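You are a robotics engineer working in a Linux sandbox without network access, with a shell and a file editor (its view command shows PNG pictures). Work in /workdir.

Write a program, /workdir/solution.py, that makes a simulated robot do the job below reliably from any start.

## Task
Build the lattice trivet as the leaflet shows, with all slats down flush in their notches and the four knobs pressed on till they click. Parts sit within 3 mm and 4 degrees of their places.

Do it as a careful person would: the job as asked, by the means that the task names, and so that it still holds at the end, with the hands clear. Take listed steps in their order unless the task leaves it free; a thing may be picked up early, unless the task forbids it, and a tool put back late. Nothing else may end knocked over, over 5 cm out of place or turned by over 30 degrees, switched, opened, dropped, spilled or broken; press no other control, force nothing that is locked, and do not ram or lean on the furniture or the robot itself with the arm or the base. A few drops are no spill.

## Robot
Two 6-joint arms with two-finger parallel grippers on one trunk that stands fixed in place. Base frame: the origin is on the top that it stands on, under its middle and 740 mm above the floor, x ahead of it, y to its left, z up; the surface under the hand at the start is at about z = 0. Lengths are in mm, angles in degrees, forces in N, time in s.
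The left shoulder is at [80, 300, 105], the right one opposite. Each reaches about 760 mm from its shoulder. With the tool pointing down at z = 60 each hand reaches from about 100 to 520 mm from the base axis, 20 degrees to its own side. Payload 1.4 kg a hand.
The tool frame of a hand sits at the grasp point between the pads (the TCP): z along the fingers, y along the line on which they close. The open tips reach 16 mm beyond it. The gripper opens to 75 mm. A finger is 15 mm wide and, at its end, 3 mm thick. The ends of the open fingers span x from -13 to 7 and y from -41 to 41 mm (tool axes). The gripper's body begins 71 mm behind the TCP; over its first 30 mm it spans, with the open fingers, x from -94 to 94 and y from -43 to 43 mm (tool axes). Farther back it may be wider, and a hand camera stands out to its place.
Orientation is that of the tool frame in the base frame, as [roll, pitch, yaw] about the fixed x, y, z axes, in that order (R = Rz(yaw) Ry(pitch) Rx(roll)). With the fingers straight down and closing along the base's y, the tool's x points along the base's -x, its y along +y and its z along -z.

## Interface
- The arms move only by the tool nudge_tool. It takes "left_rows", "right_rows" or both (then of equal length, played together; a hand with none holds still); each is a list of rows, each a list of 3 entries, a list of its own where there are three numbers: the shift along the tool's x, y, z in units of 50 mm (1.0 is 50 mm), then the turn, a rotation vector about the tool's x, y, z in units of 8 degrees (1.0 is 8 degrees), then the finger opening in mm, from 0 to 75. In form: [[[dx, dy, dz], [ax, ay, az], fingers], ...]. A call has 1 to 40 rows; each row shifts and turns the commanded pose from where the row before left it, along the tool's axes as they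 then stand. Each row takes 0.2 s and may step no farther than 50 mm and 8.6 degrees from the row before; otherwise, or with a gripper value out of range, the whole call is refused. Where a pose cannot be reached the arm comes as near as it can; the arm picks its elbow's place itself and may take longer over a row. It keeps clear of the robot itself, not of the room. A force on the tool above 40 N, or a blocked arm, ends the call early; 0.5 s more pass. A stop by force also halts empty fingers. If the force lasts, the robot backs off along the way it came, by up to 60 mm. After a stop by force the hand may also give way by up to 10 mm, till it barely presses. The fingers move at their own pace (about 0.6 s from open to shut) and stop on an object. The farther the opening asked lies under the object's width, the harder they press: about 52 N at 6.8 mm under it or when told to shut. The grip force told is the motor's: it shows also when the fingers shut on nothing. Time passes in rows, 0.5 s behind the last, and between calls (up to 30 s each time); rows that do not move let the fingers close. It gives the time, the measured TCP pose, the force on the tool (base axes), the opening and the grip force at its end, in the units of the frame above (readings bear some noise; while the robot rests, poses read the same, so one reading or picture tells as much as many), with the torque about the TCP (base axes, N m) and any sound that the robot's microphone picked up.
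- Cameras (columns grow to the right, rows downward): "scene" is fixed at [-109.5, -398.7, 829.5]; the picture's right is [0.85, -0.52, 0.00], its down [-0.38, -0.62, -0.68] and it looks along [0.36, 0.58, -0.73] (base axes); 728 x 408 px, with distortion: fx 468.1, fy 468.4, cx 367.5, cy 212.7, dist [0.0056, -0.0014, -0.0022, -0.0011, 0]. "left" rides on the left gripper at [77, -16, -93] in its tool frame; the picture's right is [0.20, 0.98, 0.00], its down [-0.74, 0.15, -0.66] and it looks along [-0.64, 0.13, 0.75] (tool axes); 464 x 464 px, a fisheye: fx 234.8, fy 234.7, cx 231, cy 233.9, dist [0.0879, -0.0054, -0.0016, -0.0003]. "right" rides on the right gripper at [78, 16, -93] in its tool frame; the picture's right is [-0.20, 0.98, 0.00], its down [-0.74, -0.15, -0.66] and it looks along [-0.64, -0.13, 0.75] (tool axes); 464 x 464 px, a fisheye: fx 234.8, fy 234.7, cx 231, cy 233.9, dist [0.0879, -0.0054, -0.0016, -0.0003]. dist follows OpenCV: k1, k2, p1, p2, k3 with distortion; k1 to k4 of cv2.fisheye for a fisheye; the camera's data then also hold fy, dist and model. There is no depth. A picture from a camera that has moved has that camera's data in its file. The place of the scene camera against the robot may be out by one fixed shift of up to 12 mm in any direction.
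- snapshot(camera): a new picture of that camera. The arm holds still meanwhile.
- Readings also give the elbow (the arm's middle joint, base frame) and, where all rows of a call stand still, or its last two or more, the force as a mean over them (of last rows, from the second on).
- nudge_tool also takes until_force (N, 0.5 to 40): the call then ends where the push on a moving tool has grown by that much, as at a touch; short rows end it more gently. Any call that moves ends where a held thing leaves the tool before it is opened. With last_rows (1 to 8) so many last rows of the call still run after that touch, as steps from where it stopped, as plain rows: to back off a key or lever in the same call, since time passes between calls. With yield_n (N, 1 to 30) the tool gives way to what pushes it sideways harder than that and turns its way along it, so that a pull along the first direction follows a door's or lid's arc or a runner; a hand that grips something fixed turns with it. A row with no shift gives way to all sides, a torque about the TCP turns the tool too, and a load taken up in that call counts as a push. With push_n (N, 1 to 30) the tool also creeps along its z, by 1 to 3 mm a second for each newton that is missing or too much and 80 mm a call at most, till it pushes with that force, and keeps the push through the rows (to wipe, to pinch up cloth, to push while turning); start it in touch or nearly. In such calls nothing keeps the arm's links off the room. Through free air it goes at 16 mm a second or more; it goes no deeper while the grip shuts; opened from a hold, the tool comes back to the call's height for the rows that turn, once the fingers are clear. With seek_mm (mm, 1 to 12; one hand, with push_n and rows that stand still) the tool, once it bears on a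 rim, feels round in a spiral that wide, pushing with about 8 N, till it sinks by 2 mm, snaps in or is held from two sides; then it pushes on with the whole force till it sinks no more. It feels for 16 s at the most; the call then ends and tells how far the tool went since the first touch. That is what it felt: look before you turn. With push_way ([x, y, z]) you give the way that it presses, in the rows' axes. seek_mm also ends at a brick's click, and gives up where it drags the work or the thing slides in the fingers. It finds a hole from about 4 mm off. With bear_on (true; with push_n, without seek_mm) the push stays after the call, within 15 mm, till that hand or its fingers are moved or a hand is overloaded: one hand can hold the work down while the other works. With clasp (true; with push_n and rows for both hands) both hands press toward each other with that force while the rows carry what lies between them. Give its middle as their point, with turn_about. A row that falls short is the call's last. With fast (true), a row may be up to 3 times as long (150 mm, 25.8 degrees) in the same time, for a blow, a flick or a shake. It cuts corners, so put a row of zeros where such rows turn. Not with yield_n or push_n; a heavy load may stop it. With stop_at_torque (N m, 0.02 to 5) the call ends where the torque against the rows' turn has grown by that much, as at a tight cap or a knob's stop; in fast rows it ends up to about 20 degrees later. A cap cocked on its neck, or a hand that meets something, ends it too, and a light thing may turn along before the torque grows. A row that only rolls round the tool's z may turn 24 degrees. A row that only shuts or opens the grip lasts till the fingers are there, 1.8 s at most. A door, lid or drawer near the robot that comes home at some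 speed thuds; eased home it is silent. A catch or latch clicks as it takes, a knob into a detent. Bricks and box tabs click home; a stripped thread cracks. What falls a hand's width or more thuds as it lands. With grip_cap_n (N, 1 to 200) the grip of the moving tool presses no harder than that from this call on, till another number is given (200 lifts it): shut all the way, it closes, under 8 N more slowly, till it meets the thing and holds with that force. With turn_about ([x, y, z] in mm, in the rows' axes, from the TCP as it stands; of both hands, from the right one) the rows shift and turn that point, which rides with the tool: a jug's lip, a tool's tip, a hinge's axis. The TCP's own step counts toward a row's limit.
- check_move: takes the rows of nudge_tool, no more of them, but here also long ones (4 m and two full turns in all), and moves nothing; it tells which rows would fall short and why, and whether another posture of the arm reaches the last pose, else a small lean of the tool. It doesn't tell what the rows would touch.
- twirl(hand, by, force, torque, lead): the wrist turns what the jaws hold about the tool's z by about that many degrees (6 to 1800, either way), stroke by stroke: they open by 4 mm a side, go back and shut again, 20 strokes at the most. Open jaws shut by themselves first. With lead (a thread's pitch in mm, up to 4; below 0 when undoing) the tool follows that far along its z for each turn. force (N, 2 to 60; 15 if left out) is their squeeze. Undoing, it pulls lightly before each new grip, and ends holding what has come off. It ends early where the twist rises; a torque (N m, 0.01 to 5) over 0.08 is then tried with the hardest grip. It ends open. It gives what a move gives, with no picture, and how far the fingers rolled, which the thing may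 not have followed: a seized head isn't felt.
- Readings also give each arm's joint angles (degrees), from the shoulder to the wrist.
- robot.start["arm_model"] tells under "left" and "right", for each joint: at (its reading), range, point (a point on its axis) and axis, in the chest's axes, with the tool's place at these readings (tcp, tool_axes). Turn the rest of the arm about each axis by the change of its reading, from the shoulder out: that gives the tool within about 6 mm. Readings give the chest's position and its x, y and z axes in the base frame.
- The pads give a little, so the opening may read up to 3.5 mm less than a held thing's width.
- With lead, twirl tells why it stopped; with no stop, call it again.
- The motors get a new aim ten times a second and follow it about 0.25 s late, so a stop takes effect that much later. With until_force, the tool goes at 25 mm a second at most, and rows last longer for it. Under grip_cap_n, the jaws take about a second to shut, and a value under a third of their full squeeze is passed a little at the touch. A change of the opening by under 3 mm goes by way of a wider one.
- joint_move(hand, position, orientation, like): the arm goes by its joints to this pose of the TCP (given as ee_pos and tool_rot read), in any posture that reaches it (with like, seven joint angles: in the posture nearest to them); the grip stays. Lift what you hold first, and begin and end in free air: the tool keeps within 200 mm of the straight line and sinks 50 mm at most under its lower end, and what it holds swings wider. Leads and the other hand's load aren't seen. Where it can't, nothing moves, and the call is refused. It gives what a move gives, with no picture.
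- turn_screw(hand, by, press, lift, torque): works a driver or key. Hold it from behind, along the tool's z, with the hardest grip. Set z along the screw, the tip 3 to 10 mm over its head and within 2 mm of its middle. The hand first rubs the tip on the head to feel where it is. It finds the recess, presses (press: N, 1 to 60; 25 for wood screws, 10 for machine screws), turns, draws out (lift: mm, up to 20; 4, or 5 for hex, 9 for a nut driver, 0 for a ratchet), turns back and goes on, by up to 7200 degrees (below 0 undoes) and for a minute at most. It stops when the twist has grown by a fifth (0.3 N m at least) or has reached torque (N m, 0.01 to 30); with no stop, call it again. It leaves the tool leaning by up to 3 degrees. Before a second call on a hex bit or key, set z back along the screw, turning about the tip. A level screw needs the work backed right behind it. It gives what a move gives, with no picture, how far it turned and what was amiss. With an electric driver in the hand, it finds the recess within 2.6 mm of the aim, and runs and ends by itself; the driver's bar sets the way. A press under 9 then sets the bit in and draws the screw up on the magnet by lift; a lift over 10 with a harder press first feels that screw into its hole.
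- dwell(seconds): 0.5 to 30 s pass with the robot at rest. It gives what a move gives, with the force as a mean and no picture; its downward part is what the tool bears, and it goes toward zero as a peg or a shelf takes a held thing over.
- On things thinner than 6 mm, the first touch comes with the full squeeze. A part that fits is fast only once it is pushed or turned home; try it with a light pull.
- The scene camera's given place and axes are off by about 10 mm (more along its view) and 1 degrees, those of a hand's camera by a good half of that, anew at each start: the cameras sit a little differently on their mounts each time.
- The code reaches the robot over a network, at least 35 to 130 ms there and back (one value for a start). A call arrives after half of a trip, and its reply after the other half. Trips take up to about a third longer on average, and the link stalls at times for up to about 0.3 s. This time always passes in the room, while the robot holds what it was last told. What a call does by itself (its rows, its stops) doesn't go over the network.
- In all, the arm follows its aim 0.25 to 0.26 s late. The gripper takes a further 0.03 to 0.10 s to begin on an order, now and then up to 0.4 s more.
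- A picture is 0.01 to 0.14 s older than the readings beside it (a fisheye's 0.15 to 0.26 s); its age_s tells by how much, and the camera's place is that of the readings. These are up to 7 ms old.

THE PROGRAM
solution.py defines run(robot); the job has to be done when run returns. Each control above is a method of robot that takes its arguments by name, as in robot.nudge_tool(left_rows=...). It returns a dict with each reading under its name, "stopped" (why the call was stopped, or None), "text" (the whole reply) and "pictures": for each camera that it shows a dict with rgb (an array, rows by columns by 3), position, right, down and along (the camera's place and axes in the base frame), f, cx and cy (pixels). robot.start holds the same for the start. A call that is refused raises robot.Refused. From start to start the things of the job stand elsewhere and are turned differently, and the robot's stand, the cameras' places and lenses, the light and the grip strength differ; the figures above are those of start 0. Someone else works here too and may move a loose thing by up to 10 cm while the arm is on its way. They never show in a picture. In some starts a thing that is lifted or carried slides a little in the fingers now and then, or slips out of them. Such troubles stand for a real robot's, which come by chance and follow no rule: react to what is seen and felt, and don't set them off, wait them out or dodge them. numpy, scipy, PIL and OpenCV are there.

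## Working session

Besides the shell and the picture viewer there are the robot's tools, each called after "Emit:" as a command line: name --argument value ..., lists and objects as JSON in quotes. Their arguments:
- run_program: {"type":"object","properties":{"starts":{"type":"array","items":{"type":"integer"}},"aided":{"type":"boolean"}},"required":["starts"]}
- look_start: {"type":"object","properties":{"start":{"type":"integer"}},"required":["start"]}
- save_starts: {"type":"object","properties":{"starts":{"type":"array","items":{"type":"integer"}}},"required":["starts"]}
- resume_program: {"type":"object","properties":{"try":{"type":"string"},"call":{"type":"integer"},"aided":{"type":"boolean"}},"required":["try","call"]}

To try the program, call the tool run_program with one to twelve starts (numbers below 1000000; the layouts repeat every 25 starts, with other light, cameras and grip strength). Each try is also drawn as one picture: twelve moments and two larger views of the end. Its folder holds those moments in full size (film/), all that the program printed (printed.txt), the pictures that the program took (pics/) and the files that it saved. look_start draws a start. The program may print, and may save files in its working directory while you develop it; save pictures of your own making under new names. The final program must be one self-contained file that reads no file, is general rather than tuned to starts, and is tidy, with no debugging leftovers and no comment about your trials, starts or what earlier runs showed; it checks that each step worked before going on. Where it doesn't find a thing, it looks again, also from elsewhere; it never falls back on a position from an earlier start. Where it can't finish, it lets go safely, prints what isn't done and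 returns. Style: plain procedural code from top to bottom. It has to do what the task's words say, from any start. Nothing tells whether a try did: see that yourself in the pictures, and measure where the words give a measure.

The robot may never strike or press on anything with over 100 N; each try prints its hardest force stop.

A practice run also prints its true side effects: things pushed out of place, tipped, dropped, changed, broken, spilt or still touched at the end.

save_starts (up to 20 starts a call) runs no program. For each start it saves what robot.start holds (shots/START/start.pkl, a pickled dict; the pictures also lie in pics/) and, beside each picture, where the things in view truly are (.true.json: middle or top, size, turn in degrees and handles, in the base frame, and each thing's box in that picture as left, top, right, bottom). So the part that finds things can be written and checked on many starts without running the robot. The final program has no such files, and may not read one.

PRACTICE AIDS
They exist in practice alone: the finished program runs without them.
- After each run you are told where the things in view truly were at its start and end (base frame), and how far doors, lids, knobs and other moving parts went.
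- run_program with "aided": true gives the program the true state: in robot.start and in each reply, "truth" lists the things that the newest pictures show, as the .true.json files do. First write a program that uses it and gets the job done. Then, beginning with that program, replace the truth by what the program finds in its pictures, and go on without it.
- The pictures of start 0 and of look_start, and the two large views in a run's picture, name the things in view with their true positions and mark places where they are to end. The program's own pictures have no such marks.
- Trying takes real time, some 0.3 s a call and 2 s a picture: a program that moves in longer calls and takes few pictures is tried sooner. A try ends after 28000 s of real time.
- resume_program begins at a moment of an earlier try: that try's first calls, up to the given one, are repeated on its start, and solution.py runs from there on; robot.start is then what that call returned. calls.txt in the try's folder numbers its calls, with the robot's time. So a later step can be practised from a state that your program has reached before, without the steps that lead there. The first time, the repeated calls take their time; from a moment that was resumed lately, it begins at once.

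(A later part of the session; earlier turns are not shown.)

View /workdir/dev/a.png

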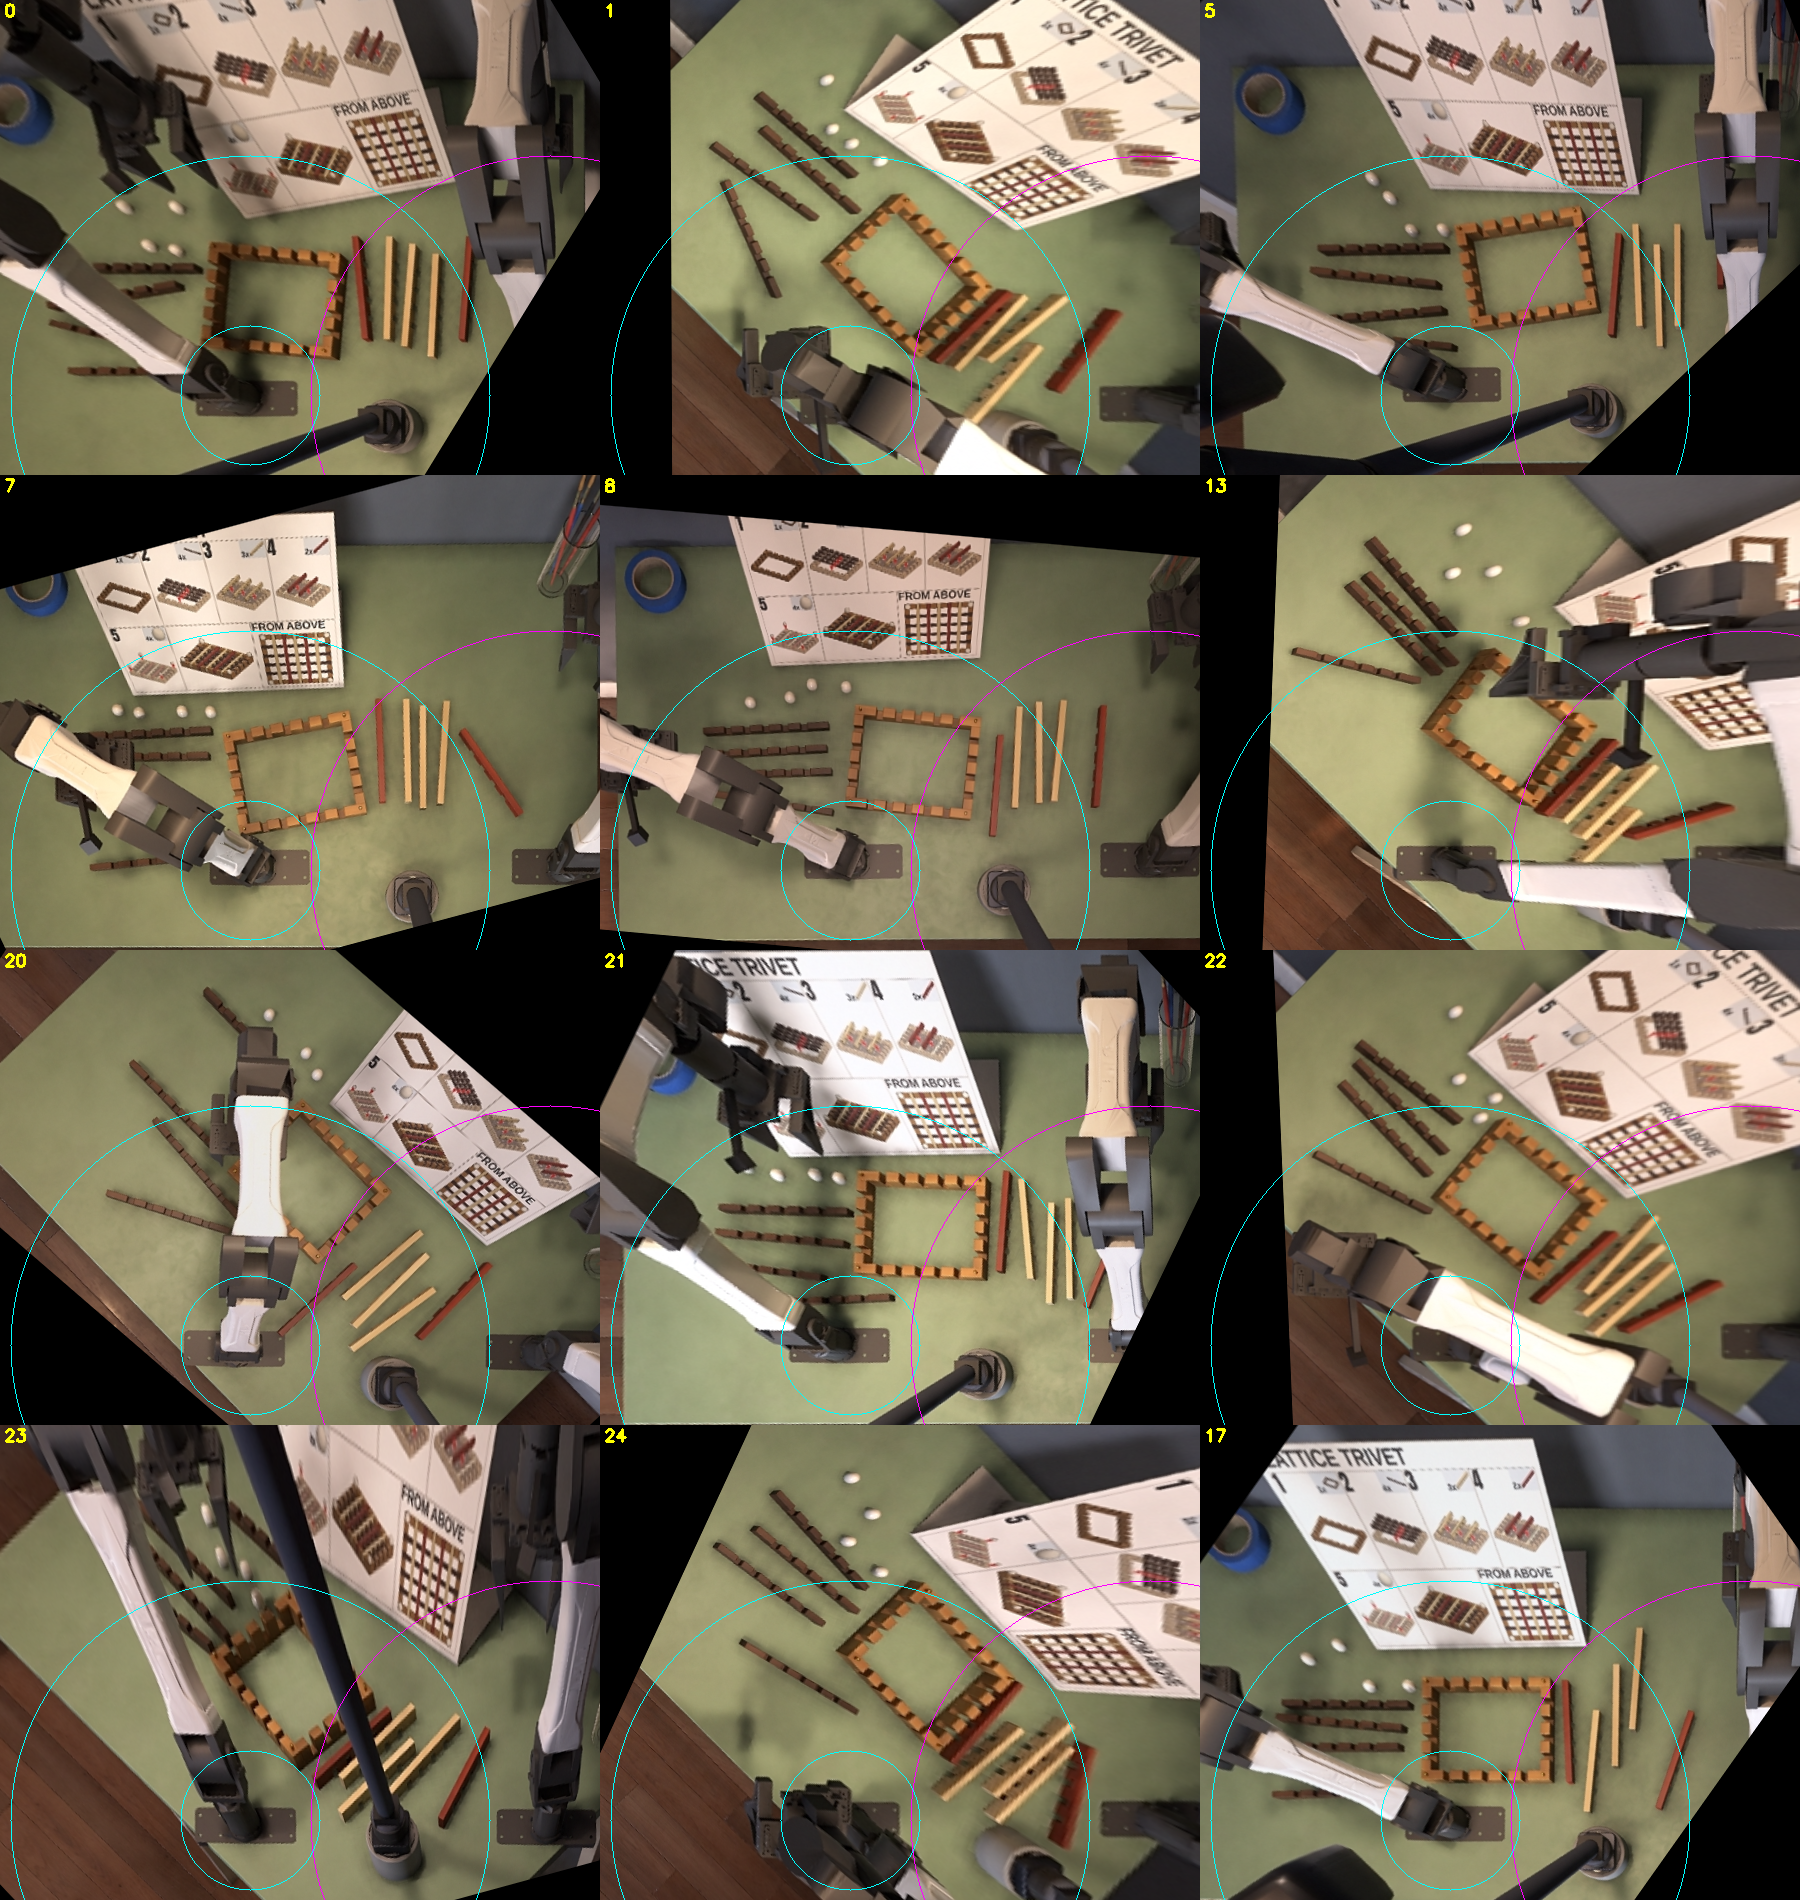

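```bash
cd /workdir; cat > dev/base1.py <<'E'
import numpy as np, pickle, time, os, cv2
from scipy.spatial.transform import Rotation as Rot
np.set_printoptions(precision=2, suppress=True, linewidth=200)
LOG=[]
def T_of(R,p):
    T=np.eye(4);T[:3,:3]=R;T[:3,3]=p;return T
def inv(T): return T_of(T[:3,:3].T,-T[:3,:3].T@T[:3,3])
def rot(v): return cv2.Rodrigues(np.radians(np.array(v,float)))[0]
def rotvec(R): return np.degrees(Rot.from_matrix(R).as_rotvec())
def Tpose(r,h='left'): return T_of(Rot.from_euler('xyz',r[h+'_tool_rot'],degrees=True).as_matrix(),r[h+'_ee_pos'])
def down(p,yaw,pitch=0): return T_of(rot([0,0,yaw])@np.diag([-1.,1,-1])@rot([0,pitch,0]),p)
J6=[0,1,3,4,5,6]
def make_arm(s,h):
    m=s['arm_model'][h]; c=np.array(s['chest position'])
    ax=np.array(m['axis'])[J6]; ax/=np.linalg.norm(ax,axis=1)[:,None]
    return dict(at=np.array(m['at'])[J6],pt=np.array(m['point'])[J6]+c,ax=ax,rng=np.array(m['range'])[J6],T0=T_of(Rot.from_matrix(np.array(m['tool_axes']).T).as_matrix(),np.array(m['tcp'])+c))
def fk(a,q):
    M=np.eye(4); W=[];P=[]
    for i in range(6):
        W.append(M[:3,:3]@a['ax'][i]); P.append(M[:3,:3]@a['pt'][i]+M[:3,3])
        R=rot(a['ax'][i]*(q[i]-a['at'][i])); M=M@T_of(R,a['pt'][i]-R@a['pt'][i])
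    T=M@a['T0']; W=np.array(W)
    return T,np.vstack([np.cross(W,T[:3,3]-np.array(P)).T*np.pi/180,W.T])
def diff(A,B): return np.r_[A[:3,3]-B[:3,3],rotvec(A[:3,:3]@B[:3,:3].T)]
def ik(a,T,q):
    q=np.array(q,float)
    for i in range(40):
        F,J=fk(a,q); e=diff(T,F)
        if abs(e).max()<1e-3: break
        d=np.linalg.solve(J.T@J+1e-4*np.eye(6),J.T@e); q+=d*min(1,20/abs(d).max())
    return q
def row(A,B,g):
    D=inv(A)@B
    return [(D[:3,3]/50).tolist(),(rotvec(D[:3,:3])/8).tolist(),float(g)]
def line(A,B,step=40,astep=8,nmin=1):
    d=diff(B,A); n=max(nmin,int(np.ceil(np.linalg.norm(d[:3])/step)),int(np.ceil(np.linalg.norm(d[3:])/astep)))
    return [T_of(rot(d[3:]*k/n)@A[:3,:3],A[:3,3]+d[:3]*k/n) for k in range(1,n+1)]
def save(): pickle.dump(LOG,open('log.pkl','wb'))
E
cat dev/base1.py > solution.py; cat >> solution.py <<'E'
def run(robot):
  try: main(robot)
  finally: save()
def main(robot):
    r=robot.start; LOG.append(('start',r)); A=make_arm(r,'left')
    C=[Tpose(r),30]
    def play(Ts,tag,pic=False,**k):
        rows=[]
        for T in Ts: rows.append(row(C[0],T,C[1])); C[0]=T
        r=robot.nudge_tool(left_rows=rows,**k); r['cmd']=C[0].copy(); r['tag']=tag; LOG.append(('m',r))
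        q=np.array(r['left_joint angles'])[J6]; qc=ik(A,C[0],q); qr=ik(A,Tpose(r),q)
        print(tag,r['clock'],diff(Tpose(r),C[0]),'dq',qr-qc,'F',r['left_contact_force'],r['stopped'])
        if pic: LOG.append(('s',robot.snapshot(camera='left')))
        C.append(q); return r
    def go(T,tag,**k): return play(line(C[0],T),tag,**k)
    def dither(a0,a1,n,per,tag):
        T=C[0]; q=ik(A,T,C[-1]); w=np.array([.6,.7,.6,.9,1.,.9])*np.array([1,1,1,1,1,1]); Ts=[]
        for i,a in enumerate(np.linspace(a0,a1,n)): Ts+=[fk(A,q+w*a*(-1)**i)[0]]*per
        play(Ts+[T],tag,pic=True)
    go(down([300,250,130],-30),'a')
    for yaw in [-90,-45,0,45,90]:
      o=[]
      for t in [[181,223,30],[160,260,40],[143,340,45],[143,300,45],[170,300,45],[200,300,45],[500,300,15],[540,300,15],[560,300,15],[580,300,15],[600,300,15]]:
        M=down([300,280,80.],yaw)
        rows=[row(C[0],M,30),row(M,down(t,yaw),30)]
        try: x=robot.check_move(left_rows=rows); o.append((t,x['text'][:300].replace('\n',' | ')))
        except robot.Refused as e: print('refused',e)
      LOG.append(('c',(yaw,o)))
    T0=down([264,231,80.],-95); rng=np.random.default_rng(0)
    go(T0,'b')
    for a0,a1,n,per in [(2,.5,19,2),(1.6,.6,10,2),(2.5,.7,30,1),(2.5,.7,16,1)]:
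        for k in range(3):
            d=rng.normal(size=6); go(T_of(rot(d[3:]*2)@T0[:3,:3],T0[:3,3]+d[:3]*[8,8,4]),'off'); go(T0,'back')
            dither(a0,a1,n,per,'DITHER %s %s %s %s'%(a0,a1,n,per))
    C[1]=0
    for z in [60,45,40,35,30,25,20,15,10,5,0,-5,-10,0,10,20,30,60]:
        play(line(C[0],down([264,231,z],-95),nmin=2)+[down([264,231,z],-95)]*2,'z%d'%z,pic=z in(40,20,10,-10))
E
```

```text
(no output)
```

Emit:
run_program --starts '[0]' --aided true

```text
start 0: the program crashed; ended at 14 s after 60 calls; force stops 0; side effects: none; picture: runs/006_start0/film.png
truly, at the start (base frame, mm): trivet frame middle [246.0, 233.0, 18.0], turned -95.0 degrees; long slat middle [111.0, 503.0, 10.0], turned -90.0 degrees; long slat middle [175.0, 542.0, 10.0], turned -104.0 degrees; long slat middle [259.0, 546.0, 10.0], turned -80.0 degrees; long slat middle [313.0, 512.0, 10.0], turned -90.0 degrees; short slat middle [238.0, -76.0, 10.0], turned -3.0 degrees; short slat middle [272.0, 66.0, 10.0], turned 6.0 degrees; short slat middle [272.0, 12.0, 10.0], turned -1.0 degrees; short slat middle [272.0, -138.0, 10.0], turned -4.0 degrees; short slat middle [258.0, -28.0, 10.0], turned -5.0 degrees; corner knob middle [435.0, 531.0, 11.0], turned 125.0 degrees; corner knob middle [434.0, 429.0, 11.0], turned 57.0 degrees; corner knob middle [359.0, 482.0, 11.0], turned 67.0 degrees; corner knob middle [349.0, 429.0, 11.0], turned 111.0 degrees; tall glass middle [618.0, -279.0, 75.0], turned -70.0 degrees; leaflet middle [548.0, 110.0, 133.0], turned -80.0 degrees
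truly, at the end (base frame, mm): trivet frame middle [246.0, 233.0, 18.0], turned -95.0 degrees; long slat middle [175.0, 542.0, 10.0], turned -104.0 degrees; long slat middle [259.0, 546.0, 10.0], turned -80.0 degrees; long slat middle [313.0, 512.0, 10.0], turned -90.0 degrees; short slat middle [238.0, -76.0, 10.0], turned -3.0 degrees; short slat middle [272.0, 66.0, 10.0], turned 6.0 degrees; short slat middle [272.0, 12.0, 10.0], turned -1.0 degrees; short slat middle [272.0, -138.0, 10.0], turned -4.0 degrees; short slat middle [258.0, -28.0, 10.0], turned -5.0 degrees; corner knob middle [435.0, 531.0, 11.0], turned 125.0 degrees; corner knob middle [434.0, 429.0, 11.0], turned 57.0 degrees; corner knob middle [359.0, 482.0, 11.0], turned 67.0 degrees; corner knob middle [349.0, 429.0, 11.0], turned 111.0 degrees; tall glass middle [618.0, -279.0, 75.0], turned -70.0 degrees; leaflet middle [548.0, 110.0, 133.0], turned -80.0 degrees
a 1.7 [ 1.1  -0.4  -1.6  -0.34  1.23  1.11] dq [-0.51  1.3  -0.86  0.66 -0.64  0.59] F [4.6, -0.4, 1.6] None
b 11.7 [-2.6   0.4  -0.8   0.08  1.3   2.7 ] dq [-0.42  1.   -0.65  0.82 -0.58  2.28] F [2.1, -0.6, 0.3] None
off 12.6 [-0.71 -0.74 -1.06 -0.51  1.19  0.27] dq [-0.52  0.75 -0.5   0.53 -1.04 -0.24] F [3.0, -0.4, 1.4] None
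back 13.4 [ 0.6  -1.3   1.2  -0.28  0.22  0.7 ] dq [-0.1   0.36 -0.64  0.33 -0.36  0.59] F [1.2, -1.2, 2.5] None
Traceback (most recent call last):
  File "solution.py", line 40, in run
    try: main(robot)
         ~~~~^^^^^^^
  File "solution.py", line 72, in main
    dither(a0,a1,n,per,'DITHER %s %s %s %s'%(a0,a1,n,per))
    ~~~~~~^^^^^^^^^^^^^^^^^^^^^^^^^^^^^^^^^^^^^^^^^^^^^^^^
  File "solution.py", line 57, in dither
    play(Ts+[T],tag,pic=True)
    ~~~~^^^^^^^^^^^^^^^^^^^^^
  File "solution.py", line 48, in play
    r=robot.nudge_tool(left_rows=rows,**k); r['cmd']=C[0].copy(); r['tag']=tag; LOG.append(('m',r))
Refused: row 3 steps farther than a row can; nothing moved
```

```bash
cd /workdir; d=$(ls -d runs/*start0 | tail -1); echo $d; grep -v '^off\|^back' $d/printed.txt | sed 's/  */ /g' | head -14; python3 - <<E
import pickle
L=pickle.load(open('$d/log.pkl','rb'))
seen={}
for t,r in L:
    if t=='c':
        o=[]
        for p,x in r[1]: o.append((p[:2],seen.setdefault(x,len(seen))))
        print(r[0],o)
for x,k in seen.items(): print(k,x)
E
```

```text
runs/006_start0
a 1.7 [ 1.1 -0.4 -1.6 -0.34 1.23 1.11] dq [-0.51 1.3 -0.86 0.66 -0.64 0.59] F [4.6, -0.4, 1.6] None
b 11.7 [-2.6 0.4 -0.8 0.08 1.3 2.7 ] dq [-0.42 1. -0.65 0.82 -0.58 2.28] F [2.1, -0.6, 0.3] None
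Traceback (most recent call last):
 File "solution.py", line 40, in run
 try: main(robot)
 ~~~~^^^^^^^
 File "solution.py", line 72, in main
 dither(a0,a1,n,per,'DITHER %s %s %s %s'%(a0,a1,n,per))
 ~~~~~~^^^^^^^^^^^^^^^^^^^^^^^^^^^^^^^^^^^^^^^^^^^^^^^^
 File "solution.py", line 57, in dither
-90 [([181, 223], 0), ([160, 260], 0), ([143, 340], 1), ([143, 300], 2), ([170, 300], 0), ([200, 300], 0), ([500, 300], 0), ([540, 300], 0), ([560, 300], 0), ([580, 300], 3), ([600, 300], 4)]
-45 [([181, 223], 5), ([160, 260], 6), ([143, 340], 7), ([143, 300], 8), ([170, 300], 9), ([200, 300], 0), ([500, 300], 0), ([540, 300], 0), ([560, 300], 10), ([580, 300], 11), ([600, 300], 12)]
0 [([181, 223], 0), ([160, 260], 0), ([143, 340], 13), ([143, 300], 14), ([170, 300], 15), ([200, 300], 16), ([500, 300], 0), ([540, 300], 17), ([560, 300], 4), ([580, 300], 18), ([600, 300], 19)]
45 [([181, 223], 0), ([160, 260], 0), ([143, 340], 20), ([143, 300], 21), ([170, 300], 0), ([200, 300], 0), ([500, 300], 0), ([540, 300], 0), ([560, 300], 22), ([580, 300], 23), ([600, 300], 12)]
90 [([181, 223], 0), ([160, 260], 24), ([143, 340], 25), ([143, 300], 26), ([170, 300], 27), ([200, 300], 0), ([500, 300], 0), ([540, 300], 0), ([560, 300], 0), ([580, 300], 28), ([600, 300], 29)]
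0 every row is in reach
1 left hand would fall short: row 2 (row 2: the arm would meet the robot's body; short by 28.0 mm and 0.0 degrees; no clear posture reaches the last pose from here; it does with the tool turned by [0.0, 30.0, 0.0] degrees about the base axes)
2 left hand would fall short: row 2 (row 2: the arm would meet the robot's body; short by 25.0 mm and 0.0 degrees; no clear posture reaches the last pose from here; it does with the tool turned by [0.0, 30.0, 0.0] degrees about the base axes)
3 left hand would fall short: row 2 (row 2: joint 4 at its end (1 is at the shoulder); short by 11.0 mm and 0.0 degrees; no clear posture reaches the last pose from here; it does with the tool turned by [11.0, -11.0, 0.0] degrees about the base axes)
4 left hand would fall short: row 2 (row 2: joint 4 at its end (1 is at the shoulder); short by 35.0 mm and 0.0 degrees; no clear posture reaches the last pose from here; it does with the tool turned by [11.0, -11.0, 0.0] degrees about the base axes)
5 left hand would fall short: row 2 (row 2: the arm would meet the robot's body; short by 27.0 mm and 0.0 degrees; no clear posture reaches the last pose from here; it does with the tool turned by [0.0, 15.0, 0.0] degrees about the base axes)
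6 left hand would fall short: row 2 (row 2: the arm would meet the robot's body; short by 44.0 mm and 0.0 degrees; no clear posture reaches the last pose from here; it does with the tool turned by [-21.0, 21.0, 0.0] degrees about the base axes)
7 left hand would fall short: row 2 (row 2: the arm would meet the robot's body; short by 20.0 mm and 0.0 degrees; no clear posture reaches the last pose from here; it does with the tool turned by [0.0, 15.0, 0.0] degrees about the base axes)
8 left hand would fall short: row 2 (row 2: the arm would meet the robot's body; short by 40.0 mm and 0.0 degrees; no clear posture reaches the last pose from here; it does with the tool turned by [-21.0, 21.0, 0.0] degrees about the base axes)
9 left hand would fall short: row 2 (row 2: the arm would meet the robot's body; short by 11.0 mm and 0.0 degrees; no clear posture reaches the last pose from here; it does with the tool turned by [-11.0, 11.0, 0.0] degrees about the base axes)
10 left hand would fall short: row 2 (row 2: joint 4 at its end (1 is at the shoulder); short by 22.0 mm and 0.0 degrees; no clear posture reaches the last pose from here; it does with the tool turned by [11.0, -11.0, 0.0] degrees about the base axes)
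11 left hand would fall short: row 2 (row 2: joint 4 at its end (1 is at the shoulder); short by 45.0 mm and 0.0 degrees; no clear posture reaches the last pose from here; it does with the tool turned by [11.0, -11.0, 0.0] degrees about the base axes)
12 left hand would fall short: row 2 (row 2: joint 4 at its end (1 is at the shoulder); short by 67.0 mm and 0.0 degrees; no clear posture reaches the last pose from here; it does with the tool turned by [0.0, -15.0, 0.0] degrees about the base axes)
13 left hand would fall short: row 2 (row 2: the arm would meet the robot's body; short by 77.0 mm and 0.0 degrees; no clear posture reaches the last pose from here; it does with the tool turned by [-30.0, 0.0, 0.0] degrees about the base axes)
14 left hand would fall short: row 2 (row 2: the arm would meet the robot's body; short by 62.0 mm and 0.0 degrees; no clear posture reaches the last pose from here; it does with the tool turned by [21.0, 21.0, 0.0] degrees about the base axes)
15 left hand would fall short: row 2 (row 2: the arm would meet the robot's body; short by 38.0 mm and 0.0 degrees; no clear posture reaches the last pose from here; it does with the tool turned by [-21.0, 21.0, 0.0] degrees about the base axes)
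16 left hand would fall short: row 2 (row 2: the arm would meet the robot's body; short by 14.0 mm and 0.0 degrees; no clear posture reaches the last pose from here; it does with the tool turned by [-11.0, 11.0, 0.0] degrees about the base axes)
17 left hand would fall short: row 2 (row 2: joint 4 at its end (1 is at the shoulder); short by 13.0 mm and 0.0 degrees; no clear posture reaches the last pose from here; it does with the tool turned by [11.0, -11.0, 0.0] degrees about the base axes)
18 left hand would fall short: row 2 (row 2: joint 4 at its end (1 is at the shoulder); short by 58.0 mm and 0.0 degrees; no clear posture reaches the last pose from here; it does with the tool turned by [0.0, -15.0, 0.0] degrees about the base axes)
19 left hand would fall short: row 2 (row 2: joint 4 at its end (1 is at the shoulder); short by 79.0 mm and 0.0 degrees; no clear posture reaches the last pose from here; it does with the tool turned by [21.0, -21.0, 0.0] degrees about the base axes)
20 left hand would fall short: row 2 (row 2: the arm would meet the robot's body; short by 5.0 mm and 0.0 degrees; no clear posture reaches the last pose from here; it does with the tool turned by [-11.0, 11.0, 0.0] degrees about the base axes)
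21 left hand would fall short: row 2 (row 2: the arm would meet the robot's body; short by 15.0 mm and 0.0 degrees; no clear posture reaches the last pose from here; it does with the tool turned by [-11.0, 11.0, 0.0] degrees about the base axes)
22 left hand would fall short: row 2 (row 2: joint 4 at its end (1 is at the shoulder); short by 23.0 mm and 0.0 degrees; no clear posture reaches the last pose from here; it does with the tool turned by [-11.0, -11.0, 0.0] degrees about the base axes)
23 left hand would fall short: row 2 (row 2: joint 4 at its end (1 is at the shoulder); short by 47.0 mm and 0.0 degrees; no clear posture reaches the last pose from here; it does with the tool turned by [-11.0, -11.0, 0.0] degrees about the base axes)
24 left hand would fall short: row 2 (row 2: the arm would meet the robot's body; short by 16.0 mm and 0.0 degrees; no clear posture reaches the last pose from here; it does with the tool turned by [-11.0, 11.0, 0.0] degrees about the base axes)
25 left hand would fall short: row 2 (row 2: the arm would meet the robot's body; short by 25.0 mm and 0.0 degrees; no clear posture reaches the last pose from here; it does with the tool turned by [-11.0, 11.0, 0.0] degrees about the base axes)
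26 left hand would fall short: row 2 (row 2: the arm would meet the robot's body; short by 30.0 mm and 0.0 degrees; no clear posture reaches the last pose from here; it does with the tool turned by [-21.0, 21.0, 0.0] degrees about the base axes)
27 left hand would fall short: row 2 (row 2: the arm would meet the robot's body; short by 3.0 mm and 0.0 degrees; another posture of the arm reaches the last pose)
28 left hand would fall short: row 2 (row 2: joint 4 at its end (1 is at the shoulder); short by 11.0 mm and 0.0 degrees; no clear posture reaches the last pose from here; it does with the tool turned by [0.0, -15.0, 0.0] degrees about the base axes)
29 left hand would fall short: row 2 (row 2: joint 4 at its end (1 is at the shoulder); short by 35.0 mm and 0.0 degrees; no clear posture reaches the last pose from here; it does with the tool turned by [0.0, -15.0, 0.0] degrees about the base axes)
```

```bash
cd /workdir; python3 - <<'E'
s=open('solution.py').read()
a=s.index('    for yaw in [-90,-45'); b=s.index('    T0=down([264')
s=s[:a]+s[b:]
s=s.replace('np.array([1,1,1,1,1,1])','np.array([1,1,-1,1,1,1])')
open('solution.py','w').write(s)
E
```

```text
(no output)
```

Emit:
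run_program --starts '[0]' --aided true

```text
start 0: the program ran to its end; ended at 127 s after 74 calls; force stops 0; side effects: none; picture: runs/007_start0/film.png
truly, at the start (base frame, mm): trivet frame middle [246.0, 233.0, 18.0], turned -95.0 degrees; long slat middle [111.0, 503.0, 10.0], turned -90.0 degrees; long slat middle [175.0, 542.0, 10.0], turned -104.0 degrees; long slat middle [259.0, 546.0, 10.0], turned -80.0 degrees; long slat middle [313.0, 512.0, 10.0], turned -90.0 degrees; short slat middle [238.0, -76.0, 10.0], turned -3.0 degrees; short slat middle [272.0, 66.0, 10.0], turned 6.0 degrees; short slat middle [272.0, 12.0, 10.0], turned -1.0 degrees; short slat middle [272.0, -138.0, 10.0], turned -4.0 degrees; short slat middle [258.0, -28.0, 10.0], turned -5.0 degrees; corner knob middle [435.0, 531.0, 11.0], turned 125.0 degrees; corner knob middle [434.0, 429.0, 11.0], turned 57.0 degrees; corner knob middle [359.0, 482.0, 11.0], turned 67.0 degrees; corner knob middle [349.0, 429.0, 11.0], turned 111.0 degrees; tall glass middle [618.0, -279.0, 75.0], turned -70.0 degrees; leaflet middle [548.0, 110.0, 133.0], turned -80.0 degrees
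truly, at the end (base frame, mm): trivet frame middle [246.0, 233.0, 18.0], turned -95.0 degrees; long slat middle [175.0, 542.0, 10.0], turned -104.0 degrees; long slat middle [259.0, 546.0, 10.0], turned -80.0 degrees; long slat middle [313.0, 512.0, 10.0], turned -90.0 degrees; short slat middle [238.0, -76.0, 10.0], turned -3.0 degrees; short slat middle [272.0, 66.0, 10.0], turned 6.0 degrees; short slat middle [272.0, 12.0, 10.0], turned -1.0 degrees; short slat middle [272.0, -138.0, 10.0], turned -4.0 degrees; short slat middle [258.0, -28.0, 10.0], turned -5.0 degrees; corner knob middle [359.0, 482.0, 11.0], turned 67.0 degrees; corner knob middle [349.0, 429.0, 11.0], turned 111.0 degrees; tall glass middle [618.0, -279.0, 75.0], turned -70.0 degrees; art brush middle [627.0, -261.0, 125.0], turned 25.0 degrees; art brush middle [631.0, -296.0, 126.0], turned -52.0 degrees; art brush middle [637.0, -269.0, 126.0], turned 28.0 degrees; art brush middle [638.0, -287.0, 126.0], turned -20.0 degrees
3.6 [ 2.1  -1.5  -0.1  -0.11 -0.09  0.1 ] dq [ 0.02  0.47 -0.39 -0.21 -0.05  0.12] F [0.9, -0.6, 1.2] None
off 94.8 [-5.37  2.14 -4.33  2.04  0.71  0.89] dq [1.16 0.39 0.94 0.02 1.63 2.02] F [-1.0, -1.2, -1.0] None
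back 95.7 [ 1.6  -3.2  -1.4  -1.45  0.54 -1.01] dq [-0.53  0.31 -0.19 -0.33 -1.54 -1.54] F [2.6, -0.6, 1.3] None
DITHER 2.5 0.7 16 1 99.7 [ 1.3 -1.2 -1.2  0.  -0.  -0.1] dq [ 0.11  0.42 -0.08 -0.34 -0.    0.01] F [0.6, -1.0, 0.4] None
z60 101.3 [ 1.   -1.4   4.   -0.36 -0.67 -0.1 ] dq [ 0.2  -0.64 -0.44  0.32  0.02  0.1 ] F [0.0, -0.9, 1.4] None
z45 102.8 [ 1.5  -2.2   4.2  -0.35 -0.57 -0.2 ] dq [ 0.29 -0.46 -0.65  0.44 -0.02  0.09] F [0.5, -0.6, 1.7] None
z40 104.2 [ 2.7  -2.2   4.5  -0.36 -0.67  0.  ] dq [ 0.16 -0.33 -0.85  0.41  0.02  0.16] F [0.2, -0.6, 2.4] None
z35 105.8 [ 2.8  -2.3   3.8  -0.36 -0.67  0.  ] dq [ 0.17 -0.26 -0.74  0.24  0.02  0.17] F [-0.2, -0.9, 2.5] None
z30 107.4 [ 2.4  -1.9   3.4  -0.36 -0.67  0.  ] dq [ 0.13 -0.37 -0.55  0.16  0.02  0.13] F [0.4, -1.0, 2.4] None
z25 108.9 [ 2.   -1.6   3.3  -0.36 -0.67  0.  ] dq [ 0.11 -0.5  -0.42  0.16  0.02  0.12] F [-0.8, -0.8, 1.7] None
z20 110.4 [ 1.8  -1.9   3.9  -0.36 -0.67  0.  ] dq [ 0.2  -0.58 -0.49  0.32  0.02  0.21] F [0.3, -0.2, 3.2] None
z15 112.0 [ 2.7  -2.3   4.   -0.36 -0.67  0.  ] dq [ 0.18 -0.4  -0.7   0.33  0.02  0.18] F [-0.2, -0.8, 1.4] None
z10 113.5 [ 2.5  -2.4   8.   -0.36 -0.67  0.  ] dq [ 0.23 -0.9  -1.26  1.39  0.02  0.23] F [-1.5, -1.1, 9.1] None
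z5 115.1 [ 2.4  -2.6  12.8  -0.36 -0.67 -0.1 ] dq [ 0.29 -1.49 -1.93  2.66  0.02  0.19] F [-0.5, -0.6, 12.5] None
z0 116.6 [ 2.4  -2.7  17.6  -0.36 -0.67 -0.1 ] dq [ 0.31 -2.1  -2.61  3.95  0.02  0.21] F [-0.8, -2.6, 18.4] None
z-5 118.0 [ 2.3  -2.7  22.7  -0.17 -0.79  0.  ] dq [ 0.48 -2.77 -3.27  5.27  0.25  0.48] F [-1.1, -3.3, 23.2] None
z-10 119.5 [ 0.7  -1.8  25.1   0.17 -0.32 -0.  ] dq [ 0.52 -3.03 -3.63  6.47  0.31  0.52] F [-2.4, -3.5, 27.9] None
z0 121.1 [ 2.5  -2.4  17.5  -0.17 -0.79  0.  ] dq [ 0.39 -2.08 -2.57  3.87  0.25  0.39] F [-3.1, -1.8, 20.1] None
z10 122.5 [ 2.5  -2.4   7.9  -0.17 -0.79  0.  ] dq [ 0.39 -0.87 -1.21  1.32  0.25  0.39] F [-1.6, -1.8, 11.2] None
z20 124.1 [ 2.   -2.   -1.5  -0.06 -0.7   0.  ] dq [ 0.4   0.18  0.22 -1.03  0.29  0.4 ] F [-1.6, -1.9, 1.3] None
z30 125.7 [-3.8   1.5  -8.7   0.78  0.84  0.01] dq [ 0.33  1.07  1.33 -1.29  0.26  0.34] F [-0.6, 0.1, -3.2] None
z60 127.2 [-3.6   1.5  -7.1   0.77  0.74  0.  ] dq [ 0.34  0.6   1.3  -0.88  0.3   0.35] F [0.0, 0.2, -0.8] None
```

```bash
cd /workdir; d=$(ls -d runs/*start0 | tail -1); echo $d; grep -v '^off\|^back' $d/printed.txt | sed 's/  */ /g' | head -40
```

```text
runs/007_start0
a 1.5 [-0.4 -0.2 -0.9 -0.38 1.58 2.11] dq [-0.7 1.31 -0.97 1.09 -0.78 1.4 ] F [3.1, -0.7, 1.5] None
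b 4.0 [-2.4 0.2 -1. 0.19 1.49 2.8 ] dq [-0.41 1.29 -0.84 0.93 -0.59 2.39] F [2.3, -0.7, 0.3] None
DITHER 2 0.5 19 2 14.2 [-0.9 0.6 -1.1 0.23 0.38 -0.1 ] dq [ 0. 0.22 0.11 0.12 0.02 -0.1 ] F [-0.6, 0.1, -0.9] None
DITHER 2 0.5 19 2 24.7 [-1.2 0.6 -1.5 0.13 0.29 0.1 ] dq [-0.02 0.08 0.3 -0.06 -0.03 0.08] F [0.4, -1.5, -0.8] None
DITHER 2 0.5 19 2 35.1 [ 0.3 0. -0.3 0. 0. 0.1] dq [-0.04 0.09 -0. -0.08 -0. 0.06] F [0.6, -0.6, 0.5] None
DITHER 1.6 0.6 10 2 41.9 [-0.4 0.4 0.3 -0.11 -0.09 0.1 ] dq [-0.08 -0.25 0.12 -0.01 -0.05 0.02] F [0.7, 1.1, -0.8] None
DITHER 1.6 0.6 10 2 48.6 [-0.8 0.2 -0.5 -0.09 0.11 0.1 ] dq [-0.05 -0.1 0.18 -0.03 -0.13 0.05] F [0.8, -0.2, -0.4] None
DITHER 1.6 0.6 10 2 55.3 [-0.3 1. -1. 0.13 0.29 0.1 ] dq [-0.21 0.19 0.09 0.04 -0.03 -0.11] F [1.4, -0.5, 0.3] None
DITHER 2.5 0.7 30 1 64.1 [-0.2 0.5 -0.8 0.11 0.09 0.1 ] dq [-0.06 0.08 0.13 -0.08 0.05 0.04] F [-1.6, -0.2, -0.8] None
DITHER 2.5 0.7 30 1 73.0 [ 1.3 -0.6 -1.2 0. 0. -0.1] dq [-0.02 0.36 -0.03 -0.33 -0. -0.12] F [0.7, -0.2, -0.9] None
DITHER 2.5 0.7 30 1 81.7 [ 1.8 -0.8 0. -0.01 -0.1 -0.1 ] dq [-0.01 0.34 -0.29 -0.14 0.04 -0.11] F [2.7, -1.1, 1.0] None
DITHER 2.5 0.7 16 1 87.7 [-1.5 1. -3.1 0.35 0.57 0.1 ] dq [-0.02 0.39 0.44 -0.16 0.02 0.08] F [-1.3, 0.1, 0.0] None
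DITHER 2.5 0.7 16 1 93.6 [ 2.1 -1.5 -0.1 -0.11 -0.09 0.1 ] dq [ 0.02 0.47 -0.39 -0.21 -0.05 0.12] F [0.9, -0.6, 1.2] None
DITHER 2.5 0.7 16 1 99.7 [ 1.3 -1.2 -1.2 0. -0. -0.1] dq [ 0.11 0.42 -0.08 -0.34 -0. 0.01] F [0.6, -1.0, 0.4] None
z60 101.3 [ 1. -1.4 4. -0.36 -0.67 -0.1 ] dq [ 0.2 -0.64 -0.44 0.32 0.02 0.1 ] F [0.0, -0.9, 1.4] None
z45 102.8 [ 1.5 -2.2 4.2 -0.35 -0.57 -0.2 ] dq [ 0.29 -0.46 -0.65 0.44 -0.02 0.09] F [0.5, -0.6, 1.7] None
z40 104.2 [ 2.7 -2.2 4.5 -0.36 -0.67 0. ] dq [ 0.16 -0.33 -0.85 0.41 0.02 0.16] F [0.2, -0.6, 2.4] None
z35 105.8 [ 2.8 -2.3 3.8 -0.36 -0.67 0. ] dq [ 0.17 -0.26 -0.74 0.24 0.02 0.17] F [-0.2, -0.9, 2.5] None
z30 107.4 [ 2.4 -1.9 3.4 -0.36 -0.67 0. ] dq [ 0.13 -0.37 -0.55 0.16 0.02 0.13] F [0.4, -1.0, 2.4] None
z25 108.9 [ 2. -1.6 3.3 -0.36 -0.67 0. ] dq [ 0.11 -0.5 -0.42 0.16 0.02 0.12] F [-0.8, -0.8, 1.7] None
z20 110.4 [ 1.8 -1.9 3.9 -0.36 -0.67 0. ] dq [ 0.2 -0.58 -0.49 0.32 0.02 0.21] F [0.3, -0.2, 3.2] None
z15 112.0 [ 2.7 -2.3 4. -0.36 -0.67 0. ] dq [ 0.18 -0.4 -0.7 0.33 0.02 0.18] F [-0.2, -0.8, 1.4] None
z10 113.5 [ 2.5 -2.4 8. -0.36 -0.67 0. ] dq [ 0.23 -0.9 -1.26 1.39 0.02 0.23] F [-1.5, -1.1, 9.1] None
z5 115.1 [ 2.4 -2.6 12.8 -0.36 -0.67 -0.1 ] dq [ 0.29 -1.49 -1.93 2.66 0.02 0.19] F [-0.5, -0.6, 12.5] None
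z0 116.6 [ 2.4 -2.7 17.6 -0.36 -0.67 -0.1 ] dq [ 0.31 -2.1 -2.61 3.95 0.02 0.21] F [-0.8, -2.6, 18.4] None
z-5 118.0 [ 2.3 -2.7 22.7 -0.17 -0.79 0. ] dq [ 0.48 -2.77 -3.27 5.27 0.25 0.48] F [-1.1, -3.3, 23.2] None
z-10 119.5 [ 0.7 -1.8 25.1 0.17 -0.32 -0. ] dq [ 0.52 -3.03 -3.63 6.47 0.31 0.52] F [-2.4, -3.5, 27.9] None
z0 121.1 [ 2.5 -2.4 17.5 -0.17 -0.79 0. ] dq [ 0.39 -2.08 -2.57 3.87 0.25 0.39] F [-3.1, -1.8, 20.1] None
z10 122.5 [ 2.5 -2.4 7.9 -0.17 -0.79 0. ] dq [ 0.39 -0.87 -1.21 1.32 0.25 0.39] F [-1.6, -1.8, 11.2] None
z20 124.1 [ 2. -2. -1.5 -0.06 -0.7 0. ] dq [ 0.4 0.18 0.22 -1.03 0.29 0.4 ] F [-1.6, -1.9, 1.3] None
z30 125.7 [-3.8 1.5 -8.7 0.78 0.84 0.01] dq [ 0.33 1.07 1.33 -1.29 0.26 0.34] F [-0.6, 0.1, -3.2] None
z60 127.2 [-3.6 1.5 -7.1 0.77 0.74 0. ] dq [ 0.34 0.6 1.3 -0.88 0.3 0.35] F [0.0, 0.2, -0.8] None
```

```bash
cd /workdir; cat dev/base1.py > solution.py; cat >> solution.py <<'E'
def run(robot):
  try: main(robot)
  finally: save()
def main(robot):
    r=robot.start; LOG.append(('start',r)); A={h:make_arm(r,h) for h in('left','right')}
    C={h:Tpose(r,h) for h in A}; G={h:75 for h in A}
    def play(h,Ts):
        for k in range(0,len(Ts),38):
            rows=[]
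            for T in Ts[k:k+38]: rows.append(row(C[h],T,G[h])); C[h]=T
            r=robot.nudge_tool(**{h+'_rows':rows})
        r['cmd']=C[h].copy(); LOG.append(('m',r)); return r
    def go(h,T,pic=None):
        r=play(h,line(C[h],T)+[T]*5)
        if pic: s=robot.snapshot(camera=pic); s['read']=r; LOG.append(('s',s))
    F=[t for t in r['truth'] if t['name']=='trivet frame'][0]; c=np.array(F['centre'],float)
    go('left',down([280,330,140],0))
    if c[0]==246:
        go('right',down([300,-130,150],90))
        for yaw,g in[(0,75),(-90,75),(-90,12),(-170,30)]:
            G['left']=g; go('left',down([300,80,80],yaw),'right')
        go('right',down([300,-250,150],0)); G['left']=75
        go('left',down([300,200,130],-60))
    base=np.array([60,300.])
    rng=np.random.default_rng(1)
    for k in range(22):
        while 1:
            yaw=rng.uniform(-110,110); pitch=rng.choice([0,0,0,-20]); z=rng.uniform(70,130)
            p=c[:2]+rng.uniform(-1,1,2)*[70,110]+50*np.array([np.cos(np.radians(yaw)),np.sin(np.radians(yaw))])
            d=p-base; az=np.degrees(np.arctan2(d[1],d[0]))
            if 200<np.hypot(*d)<380 and abs(yaw-az)<105 and (p[0]<370): break
        mid=down([300,270,130],yaw/2); go('left',mid) if 0 else None
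        q0=ik(A['left'],C['left'],A['left']['at']*0+np.array(LOG[-1][1].get('read',LOG[-1][1])['left_joint angles'])[J6])
        T=down([*p,z],yaw,pitch); q1=ik(A['left'],T,np.array([-az,5,110,65,90,yaw-az]))
        n=int(max(abs(q1-q0))/5)+1
        play('left',[fk(A['left'],q0+(q1-q0)*i/n)[0] for i in range(1,n+1)])
        go('left',T,'left')
E
```

```text
(no output)
```

Emit:
run_program --starts '[0,5,22]' --aided true

```text
start 0: the program crashed; ended at 88 s after 58 calls; force stops 0; side effects: none; picture: runs/008_start0/film.png
truly, at the start (base frame, mm): trivet frame middle [246.0, 233.0, 18.0], turned -95.0 degrees; long slat middle [111.0, 503.0, 10.0], turned -90.0 degrees; long slat middle [175.0, 542.0, 10.0], turned -104.0 degrees; long slat middle [259.0, 546.0, 10.0], turned -80.0 degrees; long slat middle [313.0, 512.0, 10.0], turned -90.0 degrees; short slat middle [238.0, -76.0, 10.0], turned -3.0 degrees; short slat middle [272.0, 66.0, 10.0], turned 6.0 degrees; short slat middle [272.0, 12.0, 10.0], turned -1.0 degrees; short slat middle [272.0, -138.0, 10.0], turned -4.0 degrees; short slat middle [258.0, -28.0, 10.0], turned -5.0 degrees; corner knob middle [435.0, 531.0, 11.0], turned 125.0 degrees; corner knob middle [434.0, 429.0, 11.0], turned 57.0 degrees; corner knob middle [359.0, 482.0, 11.0], turned 67.0 degrees; corner knob middle [349.0, 429.0, 11.0], turned 111.0 degrees; tall glass middle [618.0, -279.0, 75.0], turned -70.0 degrees; leaflet middle [548.0, 110.0, 133.0], turned -80.0 degrees
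truly, at the end (base frame, mm): trivet frame middle [246.0, 233.0, 18.0], turned -95.0 degrees; long slat middle [175.0, 542.0, 10.0], turned -104.0 degrees; long slat middle [259.0, 546.0, 10.0], turned -80.0 degrees; long slat middle [313.0, 512.0, 10.0], turned -90.0 degrees; short slat middle [238.0, -76.0, 10.0], turned -3.0 degrees; short slat middle [272.0, 66.0, 10.0], turned 6.0 degrees; short slat middle [272.0, 12.0, 10.0], turned -1.0 degrees; short slat middle [272.0, -138.0, 10.0], turned -4.0 degrees; short slat middle [258.0, -28.0, 10.0], turned -5.0 degrees; corner knob middle [435.0, 531.0, 11.0], turned 125.0 degrees; corner knob middle [434.0, 429.0, 11.0], turned 57.0 degrees; corner knob middle [359.0, 482.0, 11.0], turned 67.0 degrees; corner knob middle [349.0, 429.0, 11.0], turned 111.0 degrees; art brush middle [627.0, -261.0, 125.0], turned 25.0 degrees; tall glass middle [618.0, -279.0, 75.0], turned -70.0 degrees; art brush middle [631.0, -296.0, 126.0], turned -52.0 degrees
Traceback (most recent call last):
  File "solution.py", line 40, in run
    try: main(robot)
         ~~~~^^^^^^^
  File "solution.py", line 74, in main
    play('left',[fk(A['left'],q0+(q1-q0)*i/n)[0] for i in range(1,n+1)])
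    ~~~~^^^^^^^^^^^^^^^^^^^^^^^^^^^^^^^^^^^^^^^^^^^^^^^^^^^^^^^^^^^^^^^^
  File "solution.py", line 49, in play
    r=robot.nudge_tool(**{h+'_rows':rows})
Refused: row 1 steps farther than a row can; nothing moved

start 5: the program ran to its end; ended at 116 s after 67 calls; force stops 0; side effects: none; picture: runs/008_start5/film.png
truly, at the start (base frame, mm): trivet frame middle [283.0, 131.0, 18.0], turned -81.0 degrees; long slat middle [146.0, 410.0, 10.0], turned -96.0 degrees; long slat middle [196.0, 429.0, 10.0], turned -86.0 degrees; long slat middle [270.0, 439.0, 10.0], turned -96.0 degrees; long slat middle [328.0, 423.0, 10.0], turned -89.0 degrees; short slat middle [269.0, -165.0, 10.0], turned 0.0 degrees; short slat middle [252.0, -40.0, 10.0], turned -5.0 degrees; short slat middle [270.0, -86.0, 10.0], turned 2.0 degrees; short slat middle [350.0, -249.0, 10.0], turned 1.0 degrees; short slat middle [230.0, -127.0, 10.0], turned 1.0 degrees; corner knob middle [469.0, 444.0, 11.0], turned 99.0 degrees; corner knob middle [431.0, 409.0, 11.0], turned 92.0 degrees; corner knob middle [366.0, 367.0, 11.0], turned 76.0 degrees; corner knob middle [366.0, 304.0, 11.0], turned 98.0 degrees; art brush middle [627.0, -361.0, 125.0], turned 25.0 degrees; tall glass middle [618.0, -379.0, 75.0], turned -70.0 degrees
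truly, at the end (base frame, mm): trivet frame middle [283.0, 131.0, 18.0], turned -81.0 degrees; long slat middle [146.0, 410.0, 10.0], turned -96.0 degrees; long slat middle [196.0, 429.0, 10.0], turned -86.0 degrees; long slat middle [270.0, 439.0, 10.0], turned -96.0 degrees; long slat middle [328.0, 423.0, 10.0], turned -89.0 degrees; short slat middle [269.0, -165.0, 10.0], turned 0.0 degrees; short slat middle [252.0, -40.0, 10.0], turned -5.0 degrees; short slat middle [270.0, -86.0, 10.0], turned 2.0 degrees; short slat middle [350.0, -249.0, 10.0], turned 1.0 degrees; short slat middle [230.0, -127.0, 10.0], turned 1.0 degrees; corner knob middle [469.0, 444.0, 11.0], turned 99.0 degrees; corner knob middle [431.0, 409.0, 11.0], turned 92.0 degrees; corner knob middle [366.0, 367.0, 11.0], turned 76.0 degrees; corner knob middle [366.0, 304.0, 11.0], turned 98.0 degrees; leaflet middle [540.0, 119.0, 133.0], turned -92.0 degrees; art brush middle [627.0, -361.0, 125.0], turned 25.0 degrees

start 22: the program ran to its end; ended at 106 s after 67 calls; force stops 0; side effects: none; picture: runs/008_start22/film.png
truly, at the start (base frame, mm): trivet frame middle [343.0, 202.0, 18.0], turned -131.0 degrees; long slat middle [380.0, 481.0, 10.0], turned -118.0 degrees; long slat middle [527.0, 424.0, 10.0], turned -137.0 degrees; long slat middle [485.0, 455.0, 10.0], turned -137.0 degrees; long slat middle [575.0, 408.0, 10.0], turned -129.0 degrees; short slat middle [147.0, -14.0, 10.0], turned -48.0 degrees; short slat middle [210.0, 93.0, 10.0], turned -48.0 degrees; short slat middle [234.0, 10.0, 10.0], turned -43.0 degrees; short slat middle [132.0, -89.0, 10.0], turned -63.0 degrees; short slat middle [185.0, 6.0, 10.0], turned -49.0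 degrees; corner knob middle [713.0, 313.0, 11.0], turned 57.0 degrees; corner knob middle [504.0, 268.0, 11.0], turned 55.0 degrees; corner knob middle [581.0, 308.0, 11.0], turned 8.0 degrees; corner knob middle [542.0, 239.0, 11.0], turned 31.0 degrees; art brush middle [258.0, -416.0, 125.0], turned -20.0 degrees; tall glass middle [240.0, -422.0, 75.0], turned -115.0 degrees
truly, at the end (base frame, mm): trivet frame middle [343.0, 202.0, 18.0], turned -131.0 degrees; long slat middle [380.0, 481.0, 10.0], turned -118.0 degrees; long slat middle [527.0, 424.0, 10.0], turned -137.0 degrees; long slat middle [485.0, 455.0, 10.0], turned -137.0 degrees; long slat middle [575.0, 408.0, 10.0], turned -129.0 degrees; short slat middle [147.0, -14.0, 10.0], turned -48.0 degrees; short slat middle [210.0, 93.0, 10.0], turned -48.0 degrees; short slat middle [234.0, 10.0, 10.0], turned -43.0 degrees; short slat middle [132.0, -89.0, 10.0], turned -63.0 degrees; short slat middle [185.0, 6.0, 10.0], turned -49.0 degrees; corner knob middle [713.0, 313.0, 11.0], turned 57.0 degrees; corner knob middle [504.0, 268.0, 11.0], turned 55.0 degrees; corner knob middle [581.0, 308.0, 11.0], turned 8.0 degrees; corner knob middle [542.0, 239.0, 11.0], turned 31.0 degrees; leaflet middle [557.0, 69.0, 133.0], turned -134.0 degrees; art brush middle [258.0, -416.0, 125.0], turned -20.0 degrees
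```

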